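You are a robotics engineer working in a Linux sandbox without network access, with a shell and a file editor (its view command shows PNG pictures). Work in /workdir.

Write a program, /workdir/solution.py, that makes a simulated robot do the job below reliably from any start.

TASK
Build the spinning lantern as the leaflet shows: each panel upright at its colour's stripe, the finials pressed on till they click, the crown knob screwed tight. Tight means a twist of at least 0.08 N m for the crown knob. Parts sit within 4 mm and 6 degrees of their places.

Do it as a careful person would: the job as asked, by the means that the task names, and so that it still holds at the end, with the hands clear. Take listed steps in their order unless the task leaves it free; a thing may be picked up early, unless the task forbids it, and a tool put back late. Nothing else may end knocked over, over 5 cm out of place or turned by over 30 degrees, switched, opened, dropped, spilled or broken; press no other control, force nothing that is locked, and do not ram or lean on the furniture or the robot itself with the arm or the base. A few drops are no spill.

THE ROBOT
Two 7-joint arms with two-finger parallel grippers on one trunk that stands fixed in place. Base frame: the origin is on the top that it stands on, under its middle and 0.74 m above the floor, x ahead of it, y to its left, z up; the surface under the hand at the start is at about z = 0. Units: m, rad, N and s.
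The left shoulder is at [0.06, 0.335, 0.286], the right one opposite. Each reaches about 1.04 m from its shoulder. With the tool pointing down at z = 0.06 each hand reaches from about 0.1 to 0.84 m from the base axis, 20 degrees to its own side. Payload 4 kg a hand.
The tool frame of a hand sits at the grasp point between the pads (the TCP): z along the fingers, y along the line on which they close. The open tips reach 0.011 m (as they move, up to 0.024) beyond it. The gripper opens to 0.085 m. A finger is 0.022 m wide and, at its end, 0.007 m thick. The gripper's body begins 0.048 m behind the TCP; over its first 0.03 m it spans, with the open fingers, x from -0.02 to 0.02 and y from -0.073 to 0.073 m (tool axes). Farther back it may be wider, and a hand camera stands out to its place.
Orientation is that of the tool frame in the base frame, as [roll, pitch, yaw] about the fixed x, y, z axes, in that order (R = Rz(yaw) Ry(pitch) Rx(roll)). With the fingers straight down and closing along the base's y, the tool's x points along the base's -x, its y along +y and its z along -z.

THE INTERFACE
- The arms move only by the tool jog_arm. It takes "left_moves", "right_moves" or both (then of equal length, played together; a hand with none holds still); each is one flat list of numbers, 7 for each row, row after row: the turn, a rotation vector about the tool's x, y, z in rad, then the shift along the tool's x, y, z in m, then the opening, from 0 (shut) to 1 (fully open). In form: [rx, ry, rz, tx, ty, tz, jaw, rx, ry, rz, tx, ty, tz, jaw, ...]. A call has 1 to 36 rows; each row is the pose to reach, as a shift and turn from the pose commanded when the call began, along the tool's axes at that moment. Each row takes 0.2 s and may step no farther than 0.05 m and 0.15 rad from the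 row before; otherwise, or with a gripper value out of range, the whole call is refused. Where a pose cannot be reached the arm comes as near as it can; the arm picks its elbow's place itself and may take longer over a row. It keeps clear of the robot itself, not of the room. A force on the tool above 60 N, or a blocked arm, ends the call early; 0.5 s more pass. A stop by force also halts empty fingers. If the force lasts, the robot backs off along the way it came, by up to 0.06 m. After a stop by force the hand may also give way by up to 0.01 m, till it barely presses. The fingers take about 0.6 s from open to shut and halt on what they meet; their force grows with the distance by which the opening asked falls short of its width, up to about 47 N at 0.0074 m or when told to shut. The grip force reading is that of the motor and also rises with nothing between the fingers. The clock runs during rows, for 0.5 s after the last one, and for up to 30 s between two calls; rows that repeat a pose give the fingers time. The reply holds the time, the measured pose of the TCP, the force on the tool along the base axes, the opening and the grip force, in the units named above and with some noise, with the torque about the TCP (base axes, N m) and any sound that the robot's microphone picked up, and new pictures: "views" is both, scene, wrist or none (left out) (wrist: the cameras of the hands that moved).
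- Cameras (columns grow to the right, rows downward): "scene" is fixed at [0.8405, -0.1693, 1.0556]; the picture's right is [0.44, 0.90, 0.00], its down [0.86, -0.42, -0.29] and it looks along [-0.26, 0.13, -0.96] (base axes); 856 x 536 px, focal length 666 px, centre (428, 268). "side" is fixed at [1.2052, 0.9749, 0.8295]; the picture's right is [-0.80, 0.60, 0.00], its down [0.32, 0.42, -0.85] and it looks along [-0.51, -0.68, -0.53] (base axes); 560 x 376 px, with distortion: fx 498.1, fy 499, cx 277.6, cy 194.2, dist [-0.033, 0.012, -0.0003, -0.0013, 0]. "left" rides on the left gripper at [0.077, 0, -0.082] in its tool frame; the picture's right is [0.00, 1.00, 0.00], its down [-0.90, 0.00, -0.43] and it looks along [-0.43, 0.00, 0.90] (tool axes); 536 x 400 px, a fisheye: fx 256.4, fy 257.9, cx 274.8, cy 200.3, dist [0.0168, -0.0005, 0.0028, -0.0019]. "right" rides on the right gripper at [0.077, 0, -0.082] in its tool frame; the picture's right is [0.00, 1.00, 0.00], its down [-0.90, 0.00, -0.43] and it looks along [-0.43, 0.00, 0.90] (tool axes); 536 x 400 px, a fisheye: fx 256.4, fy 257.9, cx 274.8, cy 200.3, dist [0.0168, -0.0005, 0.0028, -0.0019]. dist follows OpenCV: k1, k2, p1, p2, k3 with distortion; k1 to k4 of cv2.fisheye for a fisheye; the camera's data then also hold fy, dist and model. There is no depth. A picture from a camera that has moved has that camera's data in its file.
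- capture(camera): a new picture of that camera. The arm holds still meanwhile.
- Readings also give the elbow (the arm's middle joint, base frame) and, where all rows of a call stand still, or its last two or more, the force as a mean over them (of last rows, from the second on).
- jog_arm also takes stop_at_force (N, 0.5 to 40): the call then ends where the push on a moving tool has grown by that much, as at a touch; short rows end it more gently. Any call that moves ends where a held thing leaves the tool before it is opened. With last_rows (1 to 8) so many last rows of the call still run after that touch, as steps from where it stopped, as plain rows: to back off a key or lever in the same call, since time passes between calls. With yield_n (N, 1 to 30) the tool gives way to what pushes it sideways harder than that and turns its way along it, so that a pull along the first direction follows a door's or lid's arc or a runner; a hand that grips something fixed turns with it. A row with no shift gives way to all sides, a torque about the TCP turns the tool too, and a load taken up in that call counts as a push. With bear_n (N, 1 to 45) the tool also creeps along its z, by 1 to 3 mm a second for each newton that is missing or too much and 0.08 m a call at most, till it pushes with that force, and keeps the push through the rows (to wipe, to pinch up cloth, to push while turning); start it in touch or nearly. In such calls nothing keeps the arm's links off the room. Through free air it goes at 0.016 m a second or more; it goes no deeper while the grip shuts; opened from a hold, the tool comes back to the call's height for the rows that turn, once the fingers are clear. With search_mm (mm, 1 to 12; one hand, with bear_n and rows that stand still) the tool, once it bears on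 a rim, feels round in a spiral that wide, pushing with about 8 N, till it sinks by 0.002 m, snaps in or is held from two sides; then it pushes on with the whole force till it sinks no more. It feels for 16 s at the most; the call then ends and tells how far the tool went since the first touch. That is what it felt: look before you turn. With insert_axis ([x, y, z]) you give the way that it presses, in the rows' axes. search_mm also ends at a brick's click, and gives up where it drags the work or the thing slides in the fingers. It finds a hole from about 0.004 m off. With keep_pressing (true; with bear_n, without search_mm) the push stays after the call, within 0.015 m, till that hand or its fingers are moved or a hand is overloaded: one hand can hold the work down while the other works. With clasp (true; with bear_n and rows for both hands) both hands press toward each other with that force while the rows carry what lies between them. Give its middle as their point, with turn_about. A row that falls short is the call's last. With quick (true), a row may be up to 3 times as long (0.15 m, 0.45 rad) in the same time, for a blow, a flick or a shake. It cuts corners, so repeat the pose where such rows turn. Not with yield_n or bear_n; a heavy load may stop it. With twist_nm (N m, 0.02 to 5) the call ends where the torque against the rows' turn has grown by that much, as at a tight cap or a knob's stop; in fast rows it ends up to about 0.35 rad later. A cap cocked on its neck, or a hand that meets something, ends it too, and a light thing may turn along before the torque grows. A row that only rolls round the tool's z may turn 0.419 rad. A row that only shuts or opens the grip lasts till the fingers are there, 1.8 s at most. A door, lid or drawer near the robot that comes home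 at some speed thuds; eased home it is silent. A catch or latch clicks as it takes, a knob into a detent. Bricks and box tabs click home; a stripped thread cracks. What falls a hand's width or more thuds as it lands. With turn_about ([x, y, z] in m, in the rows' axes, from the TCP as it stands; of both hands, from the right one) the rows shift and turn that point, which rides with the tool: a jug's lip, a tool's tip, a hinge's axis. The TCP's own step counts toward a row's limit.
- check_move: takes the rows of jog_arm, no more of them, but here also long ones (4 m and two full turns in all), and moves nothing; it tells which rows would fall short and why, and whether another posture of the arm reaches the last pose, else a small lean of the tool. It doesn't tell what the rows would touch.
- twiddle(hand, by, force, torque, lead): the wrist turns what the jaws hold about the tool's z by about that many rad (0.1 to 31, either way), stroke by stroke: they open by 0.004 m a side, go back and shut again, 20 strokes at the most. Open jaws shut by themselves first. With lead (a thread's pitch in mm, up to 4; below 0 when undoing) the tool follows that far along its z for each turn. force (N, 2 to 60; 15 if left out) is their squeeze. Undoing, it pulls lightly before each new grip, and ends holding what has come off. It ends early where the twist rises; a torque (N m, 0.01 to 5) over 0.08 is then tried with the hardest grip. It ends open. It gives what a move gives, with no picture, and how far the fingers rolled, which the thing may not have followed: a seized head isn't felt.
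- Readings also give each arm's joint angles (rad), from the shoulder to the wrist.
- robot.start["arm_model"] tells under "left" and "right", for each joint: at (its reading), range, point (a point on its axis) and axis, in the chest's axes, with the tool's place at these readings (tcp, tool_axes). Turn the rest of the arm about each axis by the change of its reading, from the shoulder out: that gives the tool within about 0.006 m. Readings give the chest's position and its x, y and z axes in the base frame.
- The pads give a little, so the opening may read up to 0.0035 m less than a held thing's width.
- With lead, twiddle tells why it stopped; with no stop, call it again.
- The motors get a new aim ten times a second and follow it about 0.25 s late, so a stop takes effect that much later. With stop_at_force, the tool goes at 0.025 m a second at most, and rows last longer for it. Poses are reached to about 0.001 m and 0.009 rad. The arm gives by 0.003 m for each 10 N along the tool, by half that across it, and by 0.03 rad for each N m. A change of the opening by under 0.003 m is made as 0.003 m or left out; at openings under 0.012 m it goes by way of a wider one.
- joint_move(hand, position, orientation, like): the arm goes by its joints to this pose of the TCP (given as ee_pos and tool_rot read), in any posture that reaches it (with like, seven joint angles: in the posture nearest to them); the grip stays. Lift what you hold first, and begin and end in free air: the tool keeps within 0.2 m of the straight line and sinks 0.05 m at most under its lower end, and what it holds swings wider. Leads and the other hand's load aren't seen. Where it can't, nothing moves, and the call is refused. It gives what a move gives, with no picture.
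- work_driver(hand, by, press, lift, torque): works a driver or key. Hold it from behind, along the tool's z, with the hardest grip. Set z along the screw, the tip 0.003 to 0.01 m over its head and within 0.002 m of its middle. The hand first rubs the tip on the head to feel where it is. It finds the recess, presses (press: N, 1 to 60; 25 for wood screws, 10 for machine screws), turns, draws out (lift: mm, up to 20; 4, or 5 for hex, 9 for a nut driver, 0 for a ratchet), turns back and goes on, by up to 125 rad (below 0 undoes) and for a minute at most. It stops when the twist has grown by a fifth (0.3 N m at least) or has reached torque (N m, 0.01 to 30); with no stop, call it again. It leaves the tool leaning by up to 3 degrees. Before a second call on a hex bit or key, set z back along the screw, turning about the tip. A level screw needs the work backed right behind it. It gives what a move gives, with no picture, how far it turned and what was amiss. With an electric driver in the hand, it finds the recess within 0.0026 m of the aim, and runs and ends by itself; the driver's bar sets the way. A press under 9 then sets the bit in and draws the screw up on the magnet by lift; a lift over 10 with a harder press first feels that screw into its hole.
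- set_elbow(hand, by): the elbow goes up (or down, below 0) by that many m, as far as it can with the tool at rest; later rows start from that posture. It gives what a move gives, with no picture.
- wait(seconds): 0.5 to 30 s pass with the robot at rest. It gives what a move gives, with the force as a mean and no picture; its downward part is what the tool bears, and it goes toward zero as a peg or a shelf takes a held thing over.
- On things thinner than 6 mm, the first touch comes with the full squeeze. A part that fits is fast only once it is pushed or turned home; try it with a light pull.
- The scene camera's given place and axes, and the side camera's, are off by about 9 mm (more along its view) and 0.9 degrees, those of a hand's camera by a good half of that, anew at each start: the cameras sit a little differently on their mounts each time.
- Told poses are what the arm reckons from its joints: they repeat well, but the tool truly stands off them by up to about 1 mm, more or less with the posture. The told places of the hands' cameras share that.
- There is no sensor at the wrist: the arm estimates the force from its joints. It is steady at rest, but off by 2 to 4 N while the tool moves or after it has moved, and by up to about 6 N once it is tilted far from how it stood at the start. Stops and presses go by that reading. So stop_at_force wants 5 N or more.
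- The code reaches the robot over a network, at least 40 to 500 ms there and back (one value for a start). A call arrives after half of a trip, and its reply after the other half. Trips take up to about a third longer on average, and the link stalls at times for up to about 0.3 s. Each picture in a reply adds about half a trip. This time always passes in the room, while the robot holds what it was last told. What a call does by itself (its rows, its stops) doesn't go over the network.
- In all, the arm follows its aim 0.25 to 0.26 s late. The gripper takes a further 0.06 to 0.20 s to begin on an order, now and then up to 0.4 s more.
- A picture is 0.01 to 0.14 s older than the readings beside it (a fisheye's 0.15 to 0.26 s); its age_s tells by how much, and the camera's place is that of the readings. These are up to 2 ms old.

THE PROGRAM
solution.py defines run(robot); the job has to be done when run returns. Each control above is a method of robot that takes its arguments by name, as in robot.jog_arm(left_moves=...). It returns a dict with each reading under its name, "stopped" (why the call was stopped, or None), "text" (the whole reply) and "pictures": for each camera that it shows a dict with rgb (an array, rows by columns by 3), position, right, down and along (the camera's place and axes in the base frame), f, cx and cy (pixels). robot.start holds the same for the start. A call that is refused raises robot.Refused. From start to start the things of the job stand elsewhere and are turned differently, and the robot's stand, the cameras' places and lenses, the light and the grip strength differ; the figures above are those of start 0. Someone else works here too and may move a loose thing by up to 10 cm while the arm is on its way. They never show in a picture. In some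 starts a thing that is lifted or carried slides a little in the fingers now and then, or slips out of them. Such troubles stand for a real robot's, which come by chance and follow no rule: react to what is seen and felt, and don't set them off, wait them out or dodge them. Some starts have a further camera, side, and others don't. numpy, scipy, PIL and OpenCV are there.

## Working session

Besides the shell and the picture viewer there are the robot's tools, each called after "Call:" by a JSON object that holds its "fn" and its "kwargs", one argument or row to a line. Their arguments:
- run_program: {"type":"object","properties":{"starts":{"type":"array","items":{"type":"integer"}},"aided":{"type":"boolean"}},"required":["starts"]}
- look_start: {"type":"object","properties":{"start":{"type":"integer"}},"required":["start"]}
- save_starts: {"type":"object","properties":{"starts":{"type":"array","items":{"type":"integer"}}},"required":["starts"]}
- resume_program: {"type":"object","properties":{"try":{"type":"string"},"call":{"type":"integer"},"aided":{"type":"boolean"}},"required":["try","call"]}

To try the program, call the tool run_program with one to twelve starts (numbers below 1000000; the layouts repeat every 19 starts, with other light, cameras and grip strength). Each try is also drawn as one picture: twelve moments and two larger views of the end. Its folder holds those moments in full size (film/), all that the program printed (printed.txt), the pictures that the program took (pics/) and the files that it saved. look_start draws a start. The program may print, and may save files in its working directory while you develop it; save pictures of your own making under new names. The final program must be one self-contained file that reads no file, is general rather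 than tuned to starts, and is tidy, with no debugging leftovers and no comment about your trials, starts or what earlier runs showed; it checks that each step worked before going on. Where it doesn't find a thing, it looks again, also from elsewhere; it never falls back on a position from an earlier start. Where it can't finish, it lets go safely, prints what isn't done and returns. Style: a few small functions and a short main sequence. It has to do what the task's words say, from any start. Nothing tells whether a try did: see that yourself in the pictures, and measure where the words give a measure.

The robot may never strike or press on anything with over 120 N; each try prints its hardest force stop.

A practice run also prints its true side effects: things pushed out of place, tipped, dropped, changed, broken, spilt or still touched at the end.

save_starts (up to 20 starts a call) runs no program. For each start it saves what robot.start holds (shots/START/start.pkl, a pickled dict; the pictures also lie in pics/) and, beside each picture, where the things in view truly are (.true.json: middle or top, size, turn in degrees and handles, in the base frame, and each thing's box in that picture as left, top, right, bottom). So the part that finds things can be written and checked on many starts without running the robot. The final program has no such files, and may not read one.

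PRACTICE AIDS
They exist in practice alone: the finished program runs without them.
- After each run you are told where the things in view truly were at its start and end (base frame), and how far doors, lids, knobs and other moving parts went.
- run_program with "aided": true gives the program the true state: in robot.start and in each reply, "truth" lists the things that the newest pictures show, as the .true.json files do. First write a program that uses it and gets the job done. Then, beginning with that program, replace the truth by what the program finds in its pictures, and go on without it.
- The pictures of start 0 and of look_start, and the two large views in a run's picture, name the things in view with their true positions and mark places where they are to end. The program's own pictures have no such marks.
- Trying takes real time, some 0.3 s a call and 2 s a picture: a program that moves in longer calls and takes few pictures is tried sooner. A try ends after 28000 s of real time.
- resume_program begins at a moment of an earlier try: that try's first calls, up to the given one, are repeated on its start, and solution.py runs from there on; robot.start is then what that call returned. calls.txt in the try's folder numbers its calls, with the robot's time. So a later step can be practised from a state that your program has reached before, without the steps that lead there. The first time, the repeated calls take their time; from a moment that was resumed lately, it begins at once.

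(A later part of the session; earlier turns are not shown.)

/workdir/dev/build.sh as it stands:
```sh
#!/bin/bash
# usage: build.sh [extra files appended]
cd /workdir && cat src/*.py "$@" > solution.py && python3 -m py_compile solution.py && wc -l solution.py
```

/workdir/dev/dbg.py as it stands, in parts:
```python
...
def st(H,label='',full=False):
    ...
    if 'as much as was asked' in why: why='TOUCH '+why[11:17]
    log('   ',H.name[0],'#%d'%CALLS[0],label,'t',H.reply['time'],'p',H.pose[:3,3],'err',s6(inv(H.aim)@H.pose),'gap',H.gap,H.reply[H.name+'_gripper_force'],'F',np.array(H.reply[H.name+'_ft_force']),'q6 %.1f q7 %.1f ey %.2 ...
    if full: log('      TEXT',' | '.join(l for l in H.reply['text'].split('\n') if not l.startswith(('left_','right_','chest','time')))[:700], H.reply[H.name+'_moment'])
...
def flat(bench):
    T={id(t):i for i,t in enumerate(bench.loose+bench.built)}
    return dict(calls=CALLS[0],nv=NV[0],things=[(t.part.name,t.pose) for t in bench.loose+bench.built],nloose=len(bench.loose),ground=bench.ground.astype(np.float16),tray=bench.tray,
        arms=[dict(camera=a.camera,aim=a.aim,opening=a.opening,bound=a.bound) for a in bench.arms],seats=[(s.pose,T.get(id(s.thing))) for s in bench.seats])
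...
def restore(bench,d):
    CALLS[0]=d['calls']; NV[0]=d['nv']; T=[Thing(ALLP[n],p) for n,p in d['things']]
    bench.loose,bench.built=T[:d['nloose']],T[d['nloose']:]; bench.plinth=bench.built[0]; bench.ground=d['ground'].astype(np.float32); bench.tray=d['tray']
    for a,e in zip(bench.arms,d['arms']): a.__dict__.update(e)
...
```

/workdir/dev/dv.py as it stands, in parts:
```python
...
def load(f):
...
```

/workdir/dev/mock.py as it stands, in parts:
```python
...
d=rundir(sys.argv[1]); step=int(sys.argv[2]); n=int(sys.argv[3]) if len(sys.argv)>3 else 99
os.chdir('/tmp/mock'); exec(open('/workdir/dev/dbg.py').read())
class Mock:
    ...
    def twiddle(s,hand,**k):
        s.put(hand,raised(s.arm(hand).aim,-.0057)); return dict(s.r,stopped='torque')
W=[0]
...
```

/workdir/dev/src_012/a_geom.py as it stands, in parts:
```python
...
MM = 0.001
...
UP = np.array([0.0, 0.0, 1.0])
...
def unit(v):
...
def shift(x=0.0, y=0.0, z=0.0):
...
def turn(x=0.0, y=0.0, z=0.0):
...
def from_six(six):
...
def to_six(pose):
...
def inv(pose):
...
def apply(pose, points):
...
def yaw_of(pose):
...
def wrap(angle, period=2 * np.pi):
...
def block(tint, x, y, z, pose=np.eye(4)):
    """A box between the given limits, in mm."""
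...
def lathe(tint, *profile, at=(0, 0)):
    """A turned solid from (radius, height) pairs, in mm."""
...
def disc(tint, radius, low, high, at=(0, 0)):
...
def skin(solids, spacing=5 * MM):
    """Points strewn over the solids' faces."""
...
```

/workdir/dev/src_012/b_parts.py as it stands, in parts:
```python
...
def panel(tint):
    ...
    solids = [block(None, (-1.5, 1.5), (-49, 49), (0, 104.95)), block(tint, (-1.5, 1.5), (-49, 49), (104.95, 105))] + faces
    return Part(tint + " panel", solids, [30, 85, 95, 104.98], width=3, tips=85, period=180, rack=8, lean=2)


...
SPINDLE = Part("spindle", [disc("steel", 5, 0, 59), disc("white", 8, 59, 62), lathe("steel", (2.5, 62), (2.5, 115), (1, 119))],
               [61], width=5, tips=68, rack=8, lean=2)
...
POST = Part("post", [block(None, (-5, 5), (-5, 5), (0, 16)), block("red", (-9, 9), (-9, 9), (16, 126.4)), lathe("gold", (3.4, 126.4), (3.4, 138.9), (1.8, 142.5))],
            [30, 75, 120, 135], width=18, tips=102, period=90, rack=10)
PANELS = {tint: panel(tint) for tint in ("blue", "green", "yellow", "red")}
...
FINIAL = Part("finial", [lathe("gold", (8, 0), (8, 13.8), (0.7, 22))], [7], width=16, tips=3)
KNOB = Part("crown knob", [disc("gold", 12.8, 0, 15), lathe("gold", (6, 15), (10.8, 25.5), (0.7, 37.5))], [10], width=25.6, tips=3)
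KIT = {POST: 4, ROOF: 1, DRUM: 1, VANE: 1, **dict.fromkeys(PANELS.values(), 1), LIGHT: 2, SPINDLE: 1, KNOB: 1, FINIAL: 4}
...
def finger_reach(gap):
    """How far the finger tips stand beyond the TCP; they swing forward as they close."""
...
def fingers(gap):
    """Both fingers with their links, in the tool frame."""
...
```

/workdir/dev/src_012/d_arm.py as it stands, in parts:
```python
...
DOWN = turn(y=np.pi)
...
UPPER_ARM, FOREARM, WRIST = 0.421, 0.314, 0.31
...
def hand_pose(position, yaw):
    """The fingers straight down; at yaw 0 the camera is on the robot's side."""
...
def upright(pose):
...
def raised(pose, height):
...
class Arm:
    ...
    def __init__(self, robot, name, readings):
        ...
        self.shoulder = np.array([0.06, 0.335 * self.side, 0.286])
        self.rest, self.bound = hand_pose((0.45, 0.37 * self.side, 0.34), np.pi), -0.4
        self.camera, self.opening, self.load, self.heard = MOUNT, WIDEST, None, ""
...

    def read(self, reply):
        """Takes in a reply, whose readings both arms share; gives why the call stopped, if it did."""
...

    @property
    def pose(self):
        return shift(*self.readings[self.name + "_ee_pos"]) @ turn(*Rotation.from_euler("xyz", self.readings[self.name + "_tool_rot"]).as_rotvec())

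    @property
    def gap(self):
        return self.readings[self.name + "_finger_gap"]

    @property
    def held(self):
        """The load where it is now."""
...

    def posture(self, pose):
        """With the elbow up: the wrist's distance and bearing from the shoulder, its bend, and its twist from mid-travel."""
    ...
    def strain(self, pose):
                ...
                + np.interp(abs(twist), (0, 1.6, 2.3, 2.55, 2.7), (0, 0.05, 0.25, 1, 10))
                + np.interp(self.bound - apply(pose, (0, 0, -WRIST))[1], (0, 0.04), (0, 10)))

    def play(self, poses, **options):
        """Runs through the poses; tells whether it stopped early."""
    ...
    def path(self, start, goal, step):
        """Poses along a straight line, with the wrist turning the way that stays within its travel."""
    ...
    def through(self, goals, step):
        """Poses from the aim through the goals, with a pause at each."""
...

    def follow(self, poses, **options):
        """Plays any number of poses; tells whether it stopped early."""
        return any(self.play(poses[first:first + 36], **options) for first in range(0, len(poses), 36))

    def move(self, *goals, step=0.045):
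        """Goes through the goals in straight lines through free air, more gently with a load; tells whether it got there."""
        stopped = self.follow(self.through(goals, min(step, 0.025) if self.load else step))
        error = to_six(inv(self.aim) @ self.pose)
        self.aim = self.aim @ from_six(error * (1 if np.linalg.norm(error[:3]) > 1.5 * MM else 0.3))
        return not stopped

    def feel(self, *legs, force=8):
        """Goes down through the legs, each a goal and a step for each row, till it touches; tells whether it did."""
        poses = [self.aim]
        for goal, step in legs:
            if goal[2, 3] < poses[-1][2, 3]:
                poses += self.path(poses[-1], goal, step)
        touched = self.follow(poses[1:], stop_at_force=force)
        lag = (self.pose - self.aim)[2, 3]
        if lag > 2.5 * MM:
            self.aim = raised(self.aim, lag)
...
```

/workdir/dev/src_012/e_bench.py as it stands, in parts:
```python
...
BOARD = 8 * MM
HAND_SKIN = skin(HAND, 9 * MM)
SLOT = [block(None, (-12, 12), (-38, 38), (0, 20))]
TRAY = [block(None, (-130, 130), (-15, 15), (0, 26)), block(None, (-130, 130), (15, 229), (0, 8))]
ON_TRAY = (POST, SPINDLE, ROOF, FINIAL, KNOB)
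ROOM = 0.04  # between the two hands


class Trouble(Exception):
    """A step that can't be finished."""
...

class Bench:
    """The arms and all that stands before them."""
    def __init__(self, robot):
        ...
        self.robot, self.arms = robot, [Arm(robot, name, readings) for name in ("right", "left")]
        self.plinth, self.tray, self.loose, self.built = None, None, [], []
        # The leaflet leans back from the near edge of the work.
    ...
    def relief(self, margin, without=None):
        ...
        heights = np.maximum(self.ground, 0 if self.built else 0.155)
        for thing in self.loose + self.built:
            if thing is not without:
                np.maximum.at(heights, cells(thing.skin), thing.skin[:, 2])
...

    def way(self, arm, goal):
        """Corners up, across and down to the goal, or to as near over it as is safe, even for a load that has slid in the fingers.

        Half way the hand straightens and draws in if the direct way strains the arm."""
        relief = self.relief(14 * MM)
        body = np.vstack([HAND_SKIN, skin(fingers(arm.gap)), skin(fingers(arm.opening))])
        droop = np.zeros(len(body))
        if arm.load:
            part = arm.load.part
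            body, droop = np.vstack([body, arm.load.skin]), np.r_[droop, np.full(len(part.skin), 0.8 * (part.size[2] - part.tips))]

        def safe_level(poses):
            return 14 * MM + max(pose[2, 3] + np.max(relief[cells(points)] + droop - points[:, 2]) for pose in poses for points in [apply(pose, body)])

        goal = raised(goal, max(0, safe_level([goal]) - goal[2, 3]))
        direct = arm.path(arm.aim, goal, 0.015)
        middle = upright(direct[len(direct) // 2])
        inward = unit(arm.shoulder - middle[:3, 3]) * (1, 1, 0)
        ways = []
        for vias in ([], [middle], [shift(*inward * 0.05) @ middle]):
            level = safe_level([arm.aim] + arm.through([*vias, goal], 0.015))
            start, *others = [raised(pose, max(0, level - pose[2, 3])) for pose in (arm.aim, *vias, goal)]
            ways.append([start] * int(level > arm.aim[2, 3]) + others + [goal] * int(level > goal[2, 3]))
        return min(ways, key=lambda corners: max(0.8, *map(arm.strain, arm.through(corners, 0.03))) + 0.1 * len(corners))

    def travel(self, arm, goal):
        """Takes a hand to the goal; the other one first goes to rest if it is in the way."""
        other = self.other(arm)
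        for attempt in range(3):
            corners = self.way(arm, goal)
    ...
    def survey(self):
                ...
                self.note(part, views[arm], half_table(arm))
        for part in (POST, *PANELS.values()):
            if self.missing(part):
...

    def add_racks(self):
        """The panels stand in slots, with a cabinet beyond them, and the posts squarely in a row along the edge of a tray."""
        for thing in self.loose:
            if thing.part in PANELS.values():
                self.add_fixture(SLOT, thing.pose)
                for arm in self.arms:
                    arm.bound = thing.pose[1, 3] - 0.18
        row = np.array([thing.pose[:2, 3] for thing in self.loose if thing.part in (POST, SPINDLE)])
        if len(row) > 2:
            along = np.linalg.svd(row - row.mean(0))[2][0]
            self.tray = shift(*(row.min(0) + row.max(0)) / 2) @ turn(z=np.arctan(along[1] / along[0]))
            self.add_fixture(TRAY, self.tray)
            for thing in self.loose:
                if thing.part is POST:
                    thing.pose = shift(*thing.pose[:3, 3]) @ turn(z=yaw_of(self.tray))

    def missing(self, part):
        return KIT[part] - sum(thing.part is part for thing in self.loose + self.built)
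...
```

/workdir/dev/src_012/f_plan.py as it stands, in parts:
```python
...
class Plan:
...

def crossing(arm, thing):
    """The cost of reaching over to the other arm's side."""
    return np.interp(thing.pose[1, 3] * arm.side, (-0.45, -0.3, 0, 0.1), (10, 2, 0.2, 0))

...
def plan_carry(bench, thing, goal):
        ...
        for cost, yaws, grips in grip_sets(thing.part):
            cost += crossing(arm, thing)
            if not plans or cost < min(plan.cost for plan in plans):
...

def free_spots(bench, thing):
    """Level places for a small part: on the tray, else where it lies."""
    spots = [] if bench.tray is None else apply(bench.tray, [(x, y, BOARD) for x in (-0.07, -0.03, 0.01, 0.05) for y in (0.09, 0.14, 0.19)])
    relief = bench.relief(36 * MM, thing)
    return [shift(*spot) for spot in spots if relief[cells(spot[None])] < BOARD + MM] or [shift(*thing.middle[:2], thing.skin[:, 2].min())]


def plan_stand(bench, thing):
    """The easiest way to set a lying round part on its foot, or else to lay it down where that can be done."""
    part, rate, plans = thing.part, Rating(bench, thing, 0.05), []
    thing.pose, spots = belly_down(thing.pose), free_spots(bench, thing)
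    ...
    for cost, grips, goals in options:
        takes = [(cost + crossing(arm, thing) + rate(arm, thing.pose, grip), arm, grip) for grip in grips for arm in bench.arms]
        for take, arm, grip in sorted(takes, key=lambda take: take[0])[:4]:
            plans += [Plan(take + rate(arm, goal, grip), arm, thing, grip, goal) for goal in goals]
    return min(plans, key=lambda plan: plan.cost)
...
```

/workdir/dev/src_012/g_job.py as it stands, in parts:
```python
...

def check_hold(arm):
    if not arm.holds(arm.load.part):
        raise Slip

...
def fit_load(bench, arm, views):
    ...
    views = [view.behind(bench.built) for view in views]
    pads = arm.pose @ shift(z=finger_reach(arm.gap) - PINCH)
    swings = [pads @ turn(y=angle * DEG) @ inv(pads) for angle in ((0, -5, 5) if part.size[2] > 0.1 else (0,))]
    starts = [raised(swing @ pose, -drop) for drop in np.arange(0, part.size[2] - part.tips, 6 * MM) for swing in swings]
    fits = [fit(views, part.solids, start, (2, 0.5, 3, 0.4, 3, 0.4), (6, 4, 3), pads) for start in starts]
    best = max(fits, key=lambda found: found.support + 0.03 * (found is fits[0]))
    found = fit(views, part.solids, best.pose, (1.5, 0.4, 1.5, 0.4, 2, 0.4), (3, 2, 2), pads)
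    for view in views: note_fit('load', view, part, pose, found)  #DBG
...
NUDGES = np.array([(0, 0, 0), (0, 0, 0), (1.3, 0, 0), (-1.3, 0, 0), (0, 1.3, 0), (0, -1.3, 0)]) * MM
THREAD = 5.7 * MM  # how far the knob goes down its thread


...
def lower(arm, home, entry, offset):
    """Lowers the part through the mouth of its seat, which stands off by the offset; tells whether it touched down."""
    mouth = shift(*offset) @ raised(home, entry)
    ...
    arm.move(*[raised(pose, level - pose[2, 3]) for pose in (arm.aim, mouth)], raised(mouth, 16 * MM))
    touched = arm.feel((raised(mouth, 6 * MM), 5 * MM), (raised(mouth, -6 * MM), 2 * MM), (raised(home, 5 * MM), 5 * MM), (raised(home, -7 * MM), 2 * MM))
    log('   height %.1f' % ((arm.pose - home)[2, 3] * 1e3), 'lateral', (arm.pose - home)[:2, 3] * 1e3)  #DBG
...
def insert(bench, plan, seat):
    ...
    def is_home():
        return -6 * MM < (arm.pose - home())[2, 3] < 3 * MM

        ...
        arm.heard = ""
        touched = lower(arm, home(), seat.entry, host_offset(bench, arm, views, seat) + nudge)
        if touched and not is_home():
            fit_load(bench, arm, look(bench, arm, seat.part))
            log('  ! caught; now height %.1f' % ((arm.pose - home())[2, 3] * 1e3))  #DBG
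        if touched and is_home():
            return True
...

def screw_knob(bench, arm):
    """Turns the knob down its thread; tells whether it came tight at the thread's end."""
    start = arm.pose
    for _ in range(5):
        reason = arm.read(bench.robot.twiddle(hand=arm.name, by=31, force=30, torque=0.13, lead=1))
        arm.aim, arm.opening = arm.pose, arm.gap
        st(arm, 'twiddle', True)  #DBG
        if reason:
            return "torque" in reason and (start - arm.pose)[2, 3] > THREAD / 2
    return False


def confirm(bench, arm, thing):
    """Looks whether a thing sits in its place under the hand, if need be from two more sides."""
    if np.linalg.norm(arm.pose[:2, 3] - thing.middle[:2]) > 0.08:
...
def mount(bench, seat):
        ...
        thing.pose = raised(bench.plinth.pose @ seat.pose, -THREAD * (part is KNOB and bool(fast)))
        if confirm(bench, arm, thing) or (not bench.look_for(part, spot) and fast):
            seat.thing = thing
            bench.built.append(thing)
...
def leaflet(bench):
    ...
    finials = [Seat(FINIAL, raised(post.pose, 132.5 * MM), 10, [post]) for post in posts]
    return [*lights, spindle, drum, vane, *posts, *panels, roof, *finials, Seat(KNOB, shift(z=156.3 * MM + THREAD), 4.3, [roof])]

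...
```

```bash
cd /workdir && cat /tmp/e1.py; cat /tmp/short.py; cat dev/ld.py; cat dev/dv.py; cat dev/sum.sh dev/seg.sh
```

```text
import glob,re,sys,numpy as np
for d in sorted(glob.glob('runs/%s_*'%sys.argv[1])):
    L=open(d+'/log.txt').read().split('\n'); py=[float(re.search(r'\[\S+ (\S+)',l)[1]) for l in L if l.startswith('found') and 'panel' in l]
    cab=np.median(py)/1e3-0.272; out=[];part='survey'
    for l in L:
        m=re.match(r'STEP (\d+ .*) call',l)
        if m: part=m[1]
        m=re.match(r'\s+r #(\d+) .* p \[(.*?)\].*q6 (\S+) q7 (\S+) ey (\S+)',l)
        if m: out.append((float(m[5])-cab,part,m[1],m[2],m[3],m[4]))
    seen=set();o=[]
    for e in sorted(out):
        if e[1] not in seen and e[0]<0.115: seen.add(e[1]); o.append('%.0f %s #%s q7 %s'%(e[0]*1e3,e[1],e[2],e[5]))
    print(d[-2:],'cab %.3f'%cab,' | '.join(o[:5]))
_mount=mount
def mount(bench,seat):
    if bench.seats.index(seat)>=LAST: raise Trouble('short run')
    _mount(bench,seat)
LAST=6
import os,glob as _g
for f in sorted(_g.glob('/workdir/src/*.py'))+['/workdir/dev/dv.py']:
    exec(compile(open(f).read(),f,'exec'))
# offline helpers; exec'd after the src parts
import json,glob,pickle,sys
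def load(f):
    d=json.load(open(f[:-4]+'.json')); d={k:(np.array(v) if isinstance(v,list) else v) for k,v in d.items()}
    d['rgb']=cv2.imread(f)[:,:,::-1].copy(); return d
def overlay(view,items,size=420,pad=12,label='',box=None,edges=False):
    outs=[outline(view,s,p) for s,p in items]
    allp=np.vstack([o[2] for o in outs]+([view.project(p[:3,3])[None] for s,p in items] if not sum(len(o[2]) for o in outs) else []))
    lo,hi=(allp.min(0)-pad,allp.max(0)+pad) if box is None else (np.array(box[:2]),np.array(box[2:]))
    c=(lo+hi)/2; sc=size/max(hi-lo)
    M=np.array([[sc,0,size/2-sc*c[0]],[0,sc,size/2-sc*c[1]]])
    im=cv2.warpAffine(view.rgb.astype(np.uint8)[:,:,::-1],M,(size,size),flags=cv2.INTER_CUBIC)
    for o in outs:
        if not len(o[2]): continue
        off,w=find_edges(view,o[1],o[2],o[3],2)
        for p,e,ww in zip(o[2],off,w):
            q=(p*sc+M[:,2]); cv2.circle(im,(int(q[0]*16),int(q[1]*16)),16,(255,255,0) if ww>.4 and abs(e)<1 else (255,0,255),-1,cv2.LINE_AA,4)
    cv2.putText(im,label,(3,14),0,0.45,(0,0,0),3);cv2.putText(im,label,(3,14),0,0.45,(255,255,255),1)
    return im
def grid(ims,cols,f='/tmp/a.png'):
    h=max(i.shape[0] for i in ims);w=max(i.shape[1] for i in ims);rows=(len(ims)+cols-1)//cols
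    G=np.zeros((rows*h,cols*w,3),np.uint8)
    for k,i in enumerate(ims): G[k//cols*h:k//cols*h+i.shape[0],k%cols*w:k%cols*w+i.shape[1]]=i
    cv2.imwrite(f,G)
def plane(view,o,ex,ey,w,h,res,g=0.005):
    u=np.arange(-w,w,res); v=np.arange(h,-h,-res)
    P=o+u[None,:,None]*ex+v[:,None,None]*ey
    im=view.colours(view.project(P)).astype(np.uint8)[:,:,::-1].copy()
    for k in range(-int(w/g),int(w/g)+1):
        for j in range(-int(h/g),int(h/g)+1):
            x,y=int(round((k*g+w)/res)),int(round((h-j*g)/res))
            cv2.circle(im,(x,y),1 if (k%2 or j%2) else 2,(255,255,0) if k and j else (255,0,255),-1)
    return im
def s6(p): 
    s=to_six(p); return '[%.1f %.1f %.1f | %.2f %.2f %.2f]'%(*(s[:3]*1e3),*(s[3:]/DEG))
def A(*a): return np.array(a,float)
np.set_printoptions(precision=3,suppress=True,linewidth=200)
def told(p):
    return shift(*p['position'])@turn(*Rotation.from_matrix(np.array([p['right'],p['down'],p['along']]).T).as_rotvec())
CORR0={'left':from_six(np.r_[A(.243,-.7,1.26)*1e-3,A(.397,.127,.043)*DEG]),'right':from_six(np.r_[A(-1.543,5.927,11.44)*1e-3,A(-.36,-.318,.443)*DEG])}
def V0(f):
    p=load('/workdir/runs/'+f+'.png'); return View(p,told(p)@CORR0[f.split('_')[-1]])
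def VS(s): return View(s['pic'],s['pose']@MOUNT@CORR0[s['hand']])
def tune(fn,par,groups,free=None,its=(4,3,2,2),prior=1.5):
    """groups: [views,pose,slack]"""
    from scipy.spatial import cKDTree
    names=free or list(par); p0=np.array([par[k] for k in names],float); p=p0.copy()
    mk=lambda p: fn(**{**par,**dict(zip(names,p))})
    xs=[np.zeros(6) for g in groups]
    for g in groups:
        g[0]=[v for v in g[0] if len(outline(v,mk(p),g[1])[0])>30]
        g.append(fit(g[0],mk(p),g[1],g[2]).pose); g[2]=np.asarray(g[2])*np.repeat([MM,DEG],3)
    for g,x in zip(groups,xs): x[:]=to_six(inv(g[1])@g[3])/g[2]
    for reach in its:
        M=mk(p);E=[]
        for gi,g in enumerate(groups):
            for v in g[0]:
                pts,ti,px,n=outline(v,M,g[1]@from_six(xs[gi]*g[2])); off,w=find_edges(v,ti,px,n,reach); E.append((gi,v,px+off[:,None]*n,w,px,n))
        def res(z):
            M=mk(z[:len(p)]);o=[]
            for gi,v,goal,w,px0,n0 in E:
                g=groups[gi]; pts,ti,px,n=outline(v,M,g[1]@from_six(z[len(p)+6*gi:len(p)+6*gi+6]*g[2]))
                d,j=cKDTree(np.c_[px,n*3]).query(np.c_[px0,n0*3]); o.append(np.sum((px[j]-goal)*n[j],1)*(d<2.5))
            return np.concatenate(o)
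        z=np.r_[p,np.concatenate(xs)]; w=np.concatenate([e[3] for e in E]); r=res(z)
        hs=np.r_[np.full(len(p),.15),np.concatenate([np.minimum(1,np.array([2e-4]*3+[3e-3]*3)/g[2]) for g in groups])]
        J=np.array([(res(z+h*a)-res(z-h*a))/2/h for h,a in zip(hs,np.eye(len(z)))]).T
        W=np.r_[np.full(len(p),1/prior**2),np.ones(6*len(groups))]; z0=np.r_[p0,np.zeros(6*len(groups))];st=np.zeros(len(z))
        for sc in(reach,1.5,1,.7,.7):
            t=w/(1+((r+J@st)/sc)**2)**2
            st=-np.linalg.solve(J.T*t@J+np.diag(W),J.T@(t*r)+W*(z-z0))
        z+=st;p=z[:len(p)];xs=list(z[len(p):].reshape(-1,6))
    print(fn.__name__,{k:round(float(v),2) for k,v in zip(names,p)})
    ims=[]
    for g,x in zip(groups,xs):
        g[3]=g[1]@from_six(x*g[2]); print('   ',s6(g[3]),round(fit(g[0],mk(p),g[3],g[2]/np.repeat([MM,DEG],3),reaches=(2,)).support,2))
        ims+=[overlay(v,[(mk(p),g[3])],size=290) for v in g[0]]
    return ims
def dataset(k):
    d=glob.glob(f'/workdir/runs/00[56]_start{k}')[0]
    S=pickle.load(open(d+'/shots.pkl','rb'))
    for s in S:
        v=View(s['pic'],s['pose']@MOUNT); v.tool=s['pose']; v.blockers=[(fingers(s['gap']),s['pose'])]; s['view']=v
    tr=json.load(open(f'/workdir/shots/{k}/pics/000_scene.true.json'))['things']
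    return S,tr
def stream(f):
    out=[]
    with open(f,'rb') as h:
        while True:
            try: out.append(pickle.load(h))
            except EOFError: return out
PARTS={p.name:p for p in [PLINTH,*KIT]}
def runviews(d):
    V={}
    for s in [s for f in sorted(glob.glob(d+'/views*.pkl')) for s in stream(f)]:
        v=View(dict(rgb=s['rgb'],f=s['focal'][0],fy=s['focal'][1],cx=s['centre'][0],cy=s['centre'][1],dist=s['fisheye'],model='fisheye'),s['tool']@s['camera'])
        v.tool=s['tool'];v.gap=s['gap'];v.hand=s['hand'];v.n=s['n'];v.hands=v.blockers=[(fingers(s['gap']),s['tool'])];V[s['n']]=v
    return V
def blk(f): return [([Solid(p,t) for p,t in b],w) for b,w in f['blockers']]
def rundir(a):
    r,k=a.split(':'); return glob.glob(f'/workdir/runs/{int(r):03d}_*start{k}')[0]
#!/bin/bash
# usage: sum.sh rundir  -> short digest of a log
grep -E '^(STEP|SLIP|END|Trace|.*Error|.*Trouble|  !)|height|tip |heard|blocked|force on the tool (rose|was)|over 60|left the|TEXT' $1/log.txt | sed -e 's/q6.*ey [-0-9.]*//' -e "s/'stopped in row.*//" -e 's/lateral.*//' -e 's/ call \([0-9]*\) cpu.*/ #\1/' -e "s/{'stop_at_force': \([0-9]*\)}/s\1/" | grep -v "'heard': 'snap'" | cut -c1-${2:-230} | awk '/^STEP/{printf "\n%s",$0;next} /^   (height|tip)/{printf " |%s",$0;next} {printf "\n   %s",$0}'; echo
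#!/bin/bash
# usage: seg.sh rundir from to [width]
awk "/$2/,/$3/" $1/log.txt | grep -v '^  view' | sed -e 's/q6 \(.*\) q7 \(.*\) ey [-0-9.]*/q \1 \2/' -e "s/'stopped in row.*//" -e "s/{'stop_at_force': \([0-9]*\)}/s\1/" -e 's/; the commanded pose.*measured one//' -e 's/^ *//' | cut -c1-${4:-220}
```

```bash
cd /workdir && python3 - <<'EOF'
import re
def sub(f,a,b,n=1):
    s=open(f).read(); assert s.count(a)>=1,(f,a); assert n!=1 or s.count(a)==1,(f,a,s.count(a)); open(f,'w').write(s.replace(a,b))
# parts
sub('src/b_parts.py','''[disc("gold", 12.8, 0, 15), lathe("gold", (6, 15), (10.8, 25.5), (0.7, 37.5))], [10], width=25.6, tips=3)''','''[disc("gold", 13, 0, 15), lathe("gold", (7, 15), (10.2, 25.7), (0.7, 37.3))], [10], width=26, tips=3)''')
sub('src/b_parts.py','width=3, tips=85,','width=3, tips=80,')
# arm
sub('src/d_arm.py','hand_pose((0.45, 0.37 * self.side, 0.34), np.pi), -0.4','hand_pose((0.34, 0.36 * self.side, 0.36), np.pi), -0.4')
sub('src/d_arm.py','''    def posture(self, pose):''','''    @property
    def swivel(self):
        """How far the elbow has swung out of the upright plane through shoulder and wrist."""
        span = unit(apply(self.pose, (0, 0, -WRIST)) - self.shoulder)
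        left, elbow = unit(np.cross(UP, span)), self.readings[self.name + "_elbow"] - self.shoulder
        return np.arctan2(elbow @ left, elbow @ np.cross(span, left))

    def posture(self, pose):''')
sub('src/d_arm.py','''    def follow(self, poses, **options):
        """Plays any number of poses; tells whether it stopped early."""
        return any(self.play(poses[first:first + 36], **options) for first in range(0, len(poses), 36))

    def move(self, *goals, step=0.045):
        """Goes through the goals in straight lines through free air, more gently with a load; tells whether it got there."""
        stopped = self.follow(self.through(goals, min(step, 0.025) if self.load else step))
        error = to_six(inv(self.aim) @ self.pose)
        self.aim = self.aim @ from_six(error * (1 if np.linalg.norm(error[:3]) > 1.5 * MM else 0.3))
        return not stopped
''','''    def move(self, *goals, step=0.045):
        """Goes through the goals in straight lines, more gently with a load, and keeps the elbow up; tells whether it got there."""
        poses = self.through(goals, min(step, 0.025) if self.load else step)
        turned = np.cumsum(np.abs(wrap(np.diff([yaw_of(pose @ DOWN) for pose in [self.aim] + poses]))))
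        legs = turned // 1.4 + np.arange(len(poses)) // 36
        for leg in np.unique(legs):
            if self.play([pose for pose, own in zip(poses, legs == leg) if own]):
                return False
            if abs(self.swivel) > 0.3:
                before = self.swivel  #DBG
                self.read(self.robot.set_elbow(hand=self.name, by=0.15))
                st(self, 'ELBOW %.2f -> %.2f' % (before, self.swivel))  #DBG
        error = to_six(inv(self.aim) @ self.pose)
        self.aim = self.aim @ from_six(error * (1 if np.linalg.norm(error[:3]) > 1.5 * MM else 0.3))
        return True
''')
sub('src/d_arm.py','''        touched = self.follow(poses[1:], stop_at_force=force)
''','''        touched = any(self.play(poses[first:first + 36], stop_at_force=force) for first in range(1, len(poses), 36))
''')
sub('src/d_arm.py','''                + np.interp(self.bound - apply(pose, (0, 0, -WRIST))[1], (0, 0.04), (0, 10)))''','''                + np.interp(self.bound - apply(pose, (0, 0, -WRIST))[1], (0, 0.04), (0, 10)))''')
# bench
sub('src/e_bench.py','''SLOT = [block(None, (-12, 12), (-38, 38), (0, 20))]
TRAY = [block(None, (-130, 130), (-15, 15), (0, 26)), block(None, (-130, 130), (15, 229), (0, 8))]
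''','''SLOTS = [block(None, (-130, 130), (-65, 195), (0, 8))] + [block(None, (x - 12, x + 12), (-38, 38), (0, 20)) for x in (-87, -29, 29, 87)]
TRAY = [block(None, (-130, 130), (-15, 15), (0, 26)), block(None, (-130, 130), (15, 229), (0, 8))]
''')
sub('src/e_bench.py','''ROOM = 0.04  # between the two hands
''','''ROOM = 0.04  # between the two hands
LOOSE = 25 * MM  # a loose part may have been moved to anywhere, so nothing travels lower than over this height
''')
sub('src/e_bench.py','''self.plinth, self.tray, self.loose, self.built = None, None, [], []''','''self.plinth, self.board, self.loose, self.built, self.doubtful = None, None, [], [], []''')
sub('src/e_bench.py','''        for thing in self.loose + self.built:
            if thing is not without:''','''        for thing in self.loose + self.built + self.doubtful:
            if thing is not without:''')
s=open('src/e_bench.py').read()
i=s.index('    def way(self'); j=s.index('    def travel(self')
s=s[:i]+'''    def way(self, arm, goal):
        """Corners up, across and down to the goal, or to as near over it as is safe, even for a load that has slid in the fingers.

        A load is raised only where it has to be. Half way the hand straightens and draws in if the direct way strains the arm."""
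        relief = np.maximum(self.relief(14 * MM), LOOSE)
        body = np.vstack([HAND_SKIN, skin(fingers(arm.gap)), skin(fingers(arm.opening))])
        droop = np.zeros(len(body))
        if arm.load:
            depth = arm.held.skin[:, 2].max() - apply(arm.pose, skin(fingers(arm.gap)))[:, 2].min()
            body, droop = np.vstack([body, arm.load.skin]), np.r_[droop, np.full(len(arm.load.skin), 0.7 * depth)]

        def safe_level(pose):
            points = apply(pose, body)
            return 14 * MM + pose[2, 3] + np.max(relief[cells(points)] + droop - points[:, 2])

        goal = raised(goal, max(0, safe_level(goal) - goal[2, 3]))
        direct = arm.path(arm.aim, goal, 0.015)
        middle = upright(direct[len(direct) // 2])
        inward = unit(arm.shoulder - middle[:3, 3]) * (1, 1, 0)
        ways = []
        for vias in ([], [middle], [shift(*inward * 0.05) @ middle]):
            corners = [arm.aim]
            for end in (*vias, goal):
                line = [corners[-1]] + arm.path(corners[-1], end, 0.015)
                corners += stairs(line, [safe_level(pose) for pose in line], 0.03 if arm.load else 1)
            ways.append(corners[1:] + [goal] * int(corners[-1][2, 3] != goal[2, 3]))
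        return min(ways, key=lambda corners: max(0.8, *map(arm.strain, arm.through(corners, 0.03))) + 0.3 * ways_rank(corners, ways))

'''+s[j:]
open('src/e_bench.py','w').write(s)
EOF
```

```text
(no output)
```

```bash
cd /workdir && cat > /tmp/ed.py <<'EOF'
def sub(f,a,b,n=1):
    f='/workdir/'+f; s=open(f).read(); assert s.count(a)>=1,(f,a); assert n!=1 or s.count(a)==1,(f,a,s.count(a)); open(f,'w').write(s.replace(a,b))
def between(f,a,b,new):
    f='/workdir/'+f; s=open(f).read(); i=s.index(a); j=s.index(b,i+1) if b else len(s); open(f,'w').write(s[:i]+new+s[j:])
EOF
python3 - <<'EOF'
exec(open('/tmp/ed.py').read())
between('src/e_bench.py','''        ways = []
        for vias in''','    def travel(self','''        ways = []
        for vias in ([], [middle], [shift(*inward * 0.05) @ middle]):
            corners = [arm.aim]
            for end in (*vias, goal):
                end = raised(end, min(0, (corners[-1] - end)[2, 3])) if arm.load else end
                line = [corners[-1]] + arm.path(corners[-1], end, 0.015)
                corners += stairs(line, [safe_level(pose) for pose in line], 0.03 if arm.load else 1)
            corners = [corner for corner, after in zip(corners, corners[1:] + [goal]) if not np.allclose(corner, after) and corner is not arm.aim] + [goal]
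            ways.append((max(0.8, *map(arm.strain, arm.through(corners, 0.03))) + 0.1 * len(vias), corners))
        return min(ways, key=lambda way: way[0])[1]

''')
sub('src/e_bench.py','''class Bench:''','''def stairs(line, levels, step):
    """Corners that keep a line of poses above its levels; they rise by about a step at a time."""
    levels = np.maximum.accumulate(levels)
    treads, corners = (levels[-1] - levels) // step, []
    for tread in np.unique(treads)[::-1]:
        first, last = np.flatnonzero(treads == tread)[[0, -1]]
        corners += [raised(pose, max(0, levels[last] - pose[2, 3])) for pose in (line[max(first - 1, 0)], line[last])]
    return corners


def row_pose(things):
    """The middle and the direction of a row of things that runs away from the robot."""
    row = np.array([thing.pose[:2, 3] for thing in things])
    along = np.linalg.svd(row - row.mean(0))[2][0]
    return shift(*(row.min(0) + row.max(0)) / 2) @ turn(z=np.arctan(along[1] / along[0]))


class Bench:''')
between('src/e_bench.py','    def add_racks(self','    def missing(self','''    def add_racks(self):
        """The panels stand in slots on a board, with a cabinet beyond them, and the posts squarely in a row along the edge of a tray."""
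        panels, posts = ([thing for thing in self.loose if thing.part in kinds] for kinds in (PANELS.values(), (POST, SPINDLE)))
        if len(panels) < 3 or len(posts) < 3:
            raise Trouble("the panels and posts were not found")
        self.board, tray = row_pose(panels), row_pose(posts)
        self.add_fixture(SLOTS, self.board)
        self.add_fixture(TRAY, tray)
        for arm in self.arms:
            arm.bound = self.board[1, 3] - 0.18
        for thing in posts:
            thing.pose = thing.pose @ turn(z=yaw_of(inv(thing.pose) @ tray) * (thing.part is POST))

''')
sub('src/e_bench.py','for part in (POST, *PANELS.values()):','for part in (POST, SPINDLE, *PANELS.values()):')
# plan
sub('src/f_plan.py','''def crossing(arm, thing):
    """The cost of reaching over to the other arm's side."""
    return np.interp(thing.pose[1, 3] * arm.side, (-0.45, -0.3, 0, 0.1), (10, 2, 0.2, 0))''','''def crossing(arm, pose):
    """The cost of reaching over to the other arm's side."""
    return np.interp(pose[1, 3] * arm.side, (-0.45, -0.3, 0, 0.1), (10, 2, 0.2, 0))''')
sub('src/f_plan.py','cost += crossing(arm, thing)','cost += crossing(arm, thing.pose)')
sub('src/f_plan.py','cost + crossing(arm, thing) + rate','cost + crossing(arm, thing.pose) + rate')
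sub('src/f_plan.py','Plan(take + rate(arm, goal, grip), arm','Plan(take + crossing(arm, goal) + rate(arm, goal, grip), arm')
between('src/f_plan.py','def free_spots','def plan_stand','''def free_spots(bench, thing):
    """The nearest places on the boards with room for a part, else the place where it lies."""
    spots = np.array([(x, y, BOARD) for x in np.arange(0.46, 0.66, 0.03) for y in np.arange(-0.4, 0.55, 0.03)])
    lowest = cv2.erode(bench.ground, np.ones((25, 25)))
    spots = spots[(bench.relief(24 * MM + thing.part.size.max() / 2, thing)[cells(spots)] < BOARD + MM) & (lowest[cells(spots)] > BOARD - MM)]
    spots = spots[np.linalg.norm(spots - thing.middle, axis=1).argsort()[:12]]
    return [shift(*spot) for spot in spots] or [shift(*thing.middle[:2], thing.skin[:, 2].min())]


''')
# job
sub('src/g_job.py','''    pads = arm.pose @ shift(z=finger_reach(arm.gap) - PINCH)
''','''    pads = upright(arm.pose @ shift(z=finger_reach(arm.gap) - PINCH))
    slack = np.array((1.5, 0.4, 2, 0.4, 2, 0.4) if needs_watcher(part) else (0.15, 0.4, 2, 0.4, 0.8, 0.4))
''')
sub('src/g_job.py','start, (2, 0.5, 3, 0.4, 3, 0.4), (6, 4, 3), pads)','start, 1.4 * slack, (6, 4, 3), pads)')
sub('src/g_job.py','best.pose, (1.5, 0.4, 1.5, 0.4, 2, 0.4), (3, 2, 2), pads)','best.pose, slack, (3, 2, 2), pads)')
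sub('src/g_job.py','''which stands off by the offset; tells whether it touched down."""''','''which stands off by the offset, till it touches down."""''')
sub('src/g_job.py','    touched = arm.feel((raised(mouth, 6','    arm.feel((raised(mouth, 6')
sub('src/g_job.py','''    check_hold(arm)
    return touched
''','''    check_hold(arm)
''')
sub('src/g_job.py','return -6 * MM < (arm.pose - home())[2, 3] < 3 * MM','return (arm.pose - home())[2, 3] < min(3 * MM, seat.entry / 2)')
sub('src/g_job.py','''        touched = lower(arm, home(), seat.entry, host_offset(bench, arm, views, seat) + nudge)
        if touched and not is_home():''','''        lower(arm, home(), seat.entry, host_offset(bench, arm, views, seat) + nudge)
        if not is_home():''')
sub('src/g_job.py','if touched and is_home():','if is_home():')
between('src/g_job.py','def screw_knob','def confirm','''def screw_knob(bench, arm):
    """Turns the knob down its thread; tells whether it came tight, and not long before the thread's end."""
    rolled = 0
    while rolled < 2 * THREAD_TURN:
        reply = bench.robot.twiddle(hand=arm.name, by=31, force=30, torque=0.13, lead=PITCH / MM)
        reason, rolled = arm.read(reply), rolled + max(1, reply["fingers rolled"])
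        arm.aim, arm.opening = arm.pose, arm.gap
        st(arm, 'twiddle', True)  #DBG
        if reason:
            return "torque" in reason and rolled > THREAD_TURN / 2
    return False


''')
sub('src/g_job.py','''THREAD = 5.7 * MM  # how far the knob goes down its thread
''','''THREAD, PITCH = 5.8 * MM, 1 * MM  # how far the knob goes down its thread, in all and in one turn
THREAD_TURN = 2 * np.pi * THREAD / PITCH
''')
sub('src/g_job.py','shift(z=156.3 * MM + THREAD)','shift(z=156.2 * MM + THREAD)')
sub('src/g_job.py','''        if confirm(bench, arm, thing) or (not bench.look_for(part, spot) and fast):
''','''        bench.doubtful = [thing]
        seated = (part is KNOB and fast) or confirm(bench, arm, thing) or (not bench.look_for(part, spot) and fast)
        bench.doubtful = []
        if seated:
''')
sub('dev/dbg.py','tray=bench.tray','board=bench.board')
sub('dev/dbg.py',"bench.tray=d['tray']","bench.board=d.get('board')")
sub('dev/dbg.py',"'q6 %.1f q7 %.1f ey %.2f'%(q[5],q[6],H.reply[H.name+'_elbow'][1])","'q6 %.1f q7 %.1f ey %.2f'%(q[5],q[6],H.reply[H.name+'_elbow'][1]),'sw %.2f tw %.1f'%(H.swivel,H.posture(H.pose)[3])")
sub('dev/mock.py',"return dict(s.r,stopped='torque')","return dict(s.r,stopped='torque',**{'fingers rolled':30})\n    def set_elbow(s,**k): return dict(s.r,stopped=None)")
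EOF
dev/build.sh dev/dbg.py && python3 dev/mock.py 12:24 0 19 2>&1 | tail -32; dev/seg.sh /tmp/mock 'STEP 9 ' 'STEP 10 ' 110 | head -30
```

```text
1389 solution.py
tea light cpu 0.7 sim 21
tea light cpu 0.7 sim 22
   watch right [ 568. -177.  189.] strain 0.01 room 64 along 0.94 wrist y -0.22
spindle cpu 2.3 sim 31
   watch left [516. 201. 214.] strain 0.00 room 87 along 1.00 wrist y 0.33
drum cpu 1.5 sim 31
   watch left [516. 201. 214.] strain 0.00 room 88 along 1.00 wrist y 0.33
vane wheel cpu 1.4 sim 24
   watch right [ 656. -248.  189.] strain 0.01 room 67 along 0.94 wrist y -0.29
post cpu 2.2 sim 32
   watch right [ 636. -172.  191.] strain 0.00 room 91 along 0.99 wrist y -0.24
post cpu 2.3 sim 25
   watch right [ 500. -247.  191.] strain 0.00 room 89 along 0.99 wrist y -0.32
post cpu 2.5 sim 25
   watch right [ 589. -144.  191.] strain 0.00 room 90 along 0.93 wrist y -0.21
post cpu 2.7 sim 24
   watch left [501. 148. 223.] strain 0.00 room 90 along 0.75 wrist y 0.28
blue panel cpu 3.2 sim 35
   watch left [394. 134. 286.] strain 0.04 room 63 along 0.95 wrist y 0.17
green panel cpu 3.3 sim 33
   watch left [531. 254. 223.] strain 0.00 room 63 along 0.75 wrist y 0.38
yellow panel cpu 3.8 sim 34
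   watch left [476. 126. 288.] strain 0.04 room 85 along 0.94 wrist y 0.18
red panel cpu 4.2 sim 37
   watch right [ 516. -177.  238.] strain 0.00 room 90 along 0.99 wrist y -0.30
roof frame cpu 4.7 sim 33
finial cpu 3.8 sim 35
finial cpu 5.4 sim 66
finial cpu 5.6 sim 61
finial cpu 5.8 sim 59
crown knob cpu 2.9 sim 26
STEP 9 blue panel call 189 cpu 17 wall 17
PICK blue panel right cost 1.36 grip [0.0 20.0 104.4 | 127.3 127.3 -0.0] at [479.5 -324.6 8.1 | 0.3 -2.5 -0.0]
r #190 play14  t 237.5000000000001 p [ 0.475  -0.3052  0.1675] err [0.0 -0.0 -0.0 | -0.0 -0.0 0.0] gap 0.015 0
r #192 play2  t 238.6000000000001 p [ 0.473  -0.3052  0.1581] err [0.0 -0.0 0.0 | -0.0 -0.0 0.0] gap 0.015 0 F
r #193 play10 s8 t 241.3000000000001 p [ 0.475  -0.3052  0.1125] err [0.0 -0.0 0.0 | -0.0 -0.0 0.0] gap 0.015 
r #194 play1  t 242.2000000000001 p [ 0.475  -0.3052  0.1125] err [0.0 -0.0 0.0 | -0.0 -0.0 0.0] gap 0.003 30 
r #195 play7  t 244.3000000000001 p [ 0.473  -0.3052  0.1581] err [0.0 -0.0 -0.0 | -0.0 -0.0 0.0] gap 0.003 30
l #196 play12  t 247.4000000000001 p [0.34 0.36 0.36] err [-0.0 0.0 0.0 | -0.0 -0.0 0.0] gap 0.029 0 F [0. 0. 
r #197 play12  t 250.50000000000009 p [ 0.5496 -0.1035  0.1654] err [-0.0 0.0 0.0 | 0.0 -0.0 0.0] gap 0.003 30
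r #198 play12  t 253.60000000000008 p [ 0.5752 -0.0363  0.2889] err [-0.0 0.0 0.0 | 0.0 -0.0 -0.0] gap 0.003 3
r #199 ELBOW -0.33 -> -0.33 t 253.60000000000008 p [ 0.5752 -0.0363  0.2889] err [-0.0 0.0 0.0 | 0.0 -0.0 -0.0
l #200 play12  t 256.7000000000001 p [0.5007 0.1485 0.2226] err [0.0 0.0 0.0 | -0.0 -0.0 -0.0] gap 0.029 0 F [
in hand change [0.0 -0.0 -0.0 | 0.0 0.0 0.0] first 0.90
offsets [[0.0, 0.0, 0.0], [0.0, 0.0, 0.0]]
r #203 play8  t 259.0000000000001 p [ 0.6088 -0.0461  0.2569] err [0.0 0.0 0.0 | 0.0 -0.0 -0.0] gap 0.003 30 F
r #204 ELBOW -0.31 -> -0.31 t 259.0000000000001 p [ 0.6088 -0.0461  0.2569] err [0.0 0.0 0.0 | 0.0 -0.0 -0.0] 
r #205 play36 s8 t 266.9000000000001 p [ 0.6088 -0.0461  0.1322] err [-0.0 0.0 0.0 | -0.0 0.0 -0.0] gap 0.003 
height 1.7 lateral [-0.  0.]
r #206 play1  t 267.80000000000007 p [ 0.6088 -0.0461  0.1322] err [-0.0 0.0 0.0 | 0.0 -0.0 0.0] gap 0.014 0 F
r #207 play4  t 269.30000000000007 p [ 0.6088 -0.0461  0.1821] err [-0.0 0.0 0.0 | 0.0 -0.0 0.0] gap 0.014 0 F
STEP 10 green panel call 209 cpu 21 wall 20
```

```bash
cd /workdir && sed -i 's/^LAST=.*/LAST=2/' /tmp/short.py && dev/build.sh dev/dbg.py /tmp/short.py
```

```text
1394 solution.py
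```

Call:
{"fn": "run_program", "kwargs": {
  "starts": [31]
}}

```text
start 31: the program ran to its end; ended at 185 s after 91 calls; force stops 0; side effects: none; picture: runs/013_start31/film.png
truly, at the start (base frame, m): lantern plinth middle [0.555, 0.077, 0.013], turned 89.0 degrees; battery tea light middle [0.705, -0.122, 0.016], turned -44.0 degrees; battery tea light middle [0.712, -0.243, 0.014], turned 155.0 degrees; lantern spindle middle [0.565, 0.216, 0.068], turned 92.0 degrees; picture drum middle [0.627, -0.059, 0.025], turned -104.0 degrees; vane wheel middle [0.478, -0.103, 0.018], turned -52.0 degrees; grooved post middle [0.669, 0.22, 0.082], turned 92.0 degrees; grooved post middle [0.617, 0.218, 0.082], turned 92.0 degrees; grooved post middle [0.513, 0.214, 0.082], turned 92.0 degrees; grooved post middle [0.461, 0.212, 0.082], turned 92.0 degrees; red lantern panel middle [0.65, -0.275, 0.061], turned 90.0 degrees; yellow lantern panel middle [0.592, -0.275, 0.061], turned 90.0 degrees; green lantern panel middle [0.534, -0.275, 0.061], turned 90.0 degrees; blue lantern panel middle [0.476, -0.275, 0.061], turned 90.0 degrees; roof frame middle [0.461, 0.394, 0.023], turned -168.0 degrees; corner finial middle [0.643, 0.258, 0.016], turned 60.0 degrees
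truly, at the end (base frame, m): lantern plinth middle [0.555, 0.077, 0.013], turned 89.0 degrees; battery tea light middle [0.556, 0.105, 0.029], turned -45.0 degrees; battery tea light middle [0.554, 0.049, 0.029], turned 139.0 degrees; lantern spindle middle [0.565, 0.216, 0.068], turned 92.0 degrees; picture drum middle [0.627, -0.059, 0.025], turned -104.0 degrees; vane wheel middle [0.478, -0.103, 0.018], turned -52.0 degrees; grooved post middle [0.669, 0.22, 0.082], turned 92.0 degrees; grooved post middle [0.617, 0.218, 0.082], turned 92.0 degrees; grooved post middle [0.513, 0.214, 0.082], turned 92.0 degrees; grooved post middle [0.461, 0.212, 0.082], turned 92.0 degrees; red lantern panel middle [0.65, -0.275, 0.061], turned 90.0 degrees; yellow lantern panel middle [0.592, -0.275, 0.061], turned 90.0 degrees; green lantern panel middle [0.534, -0.275, 0.061], turned 90.0 degrees; blue lantern panel middle [0.476, -0.275, 0.061], turned 90.0 degrees; roof frame middle [0.461, 0.394, 0.023], turned -168.0 degrees; corner finial middle [0.643, 0.258, 0.016], turned 60.0 degrees
Not done: short run
```

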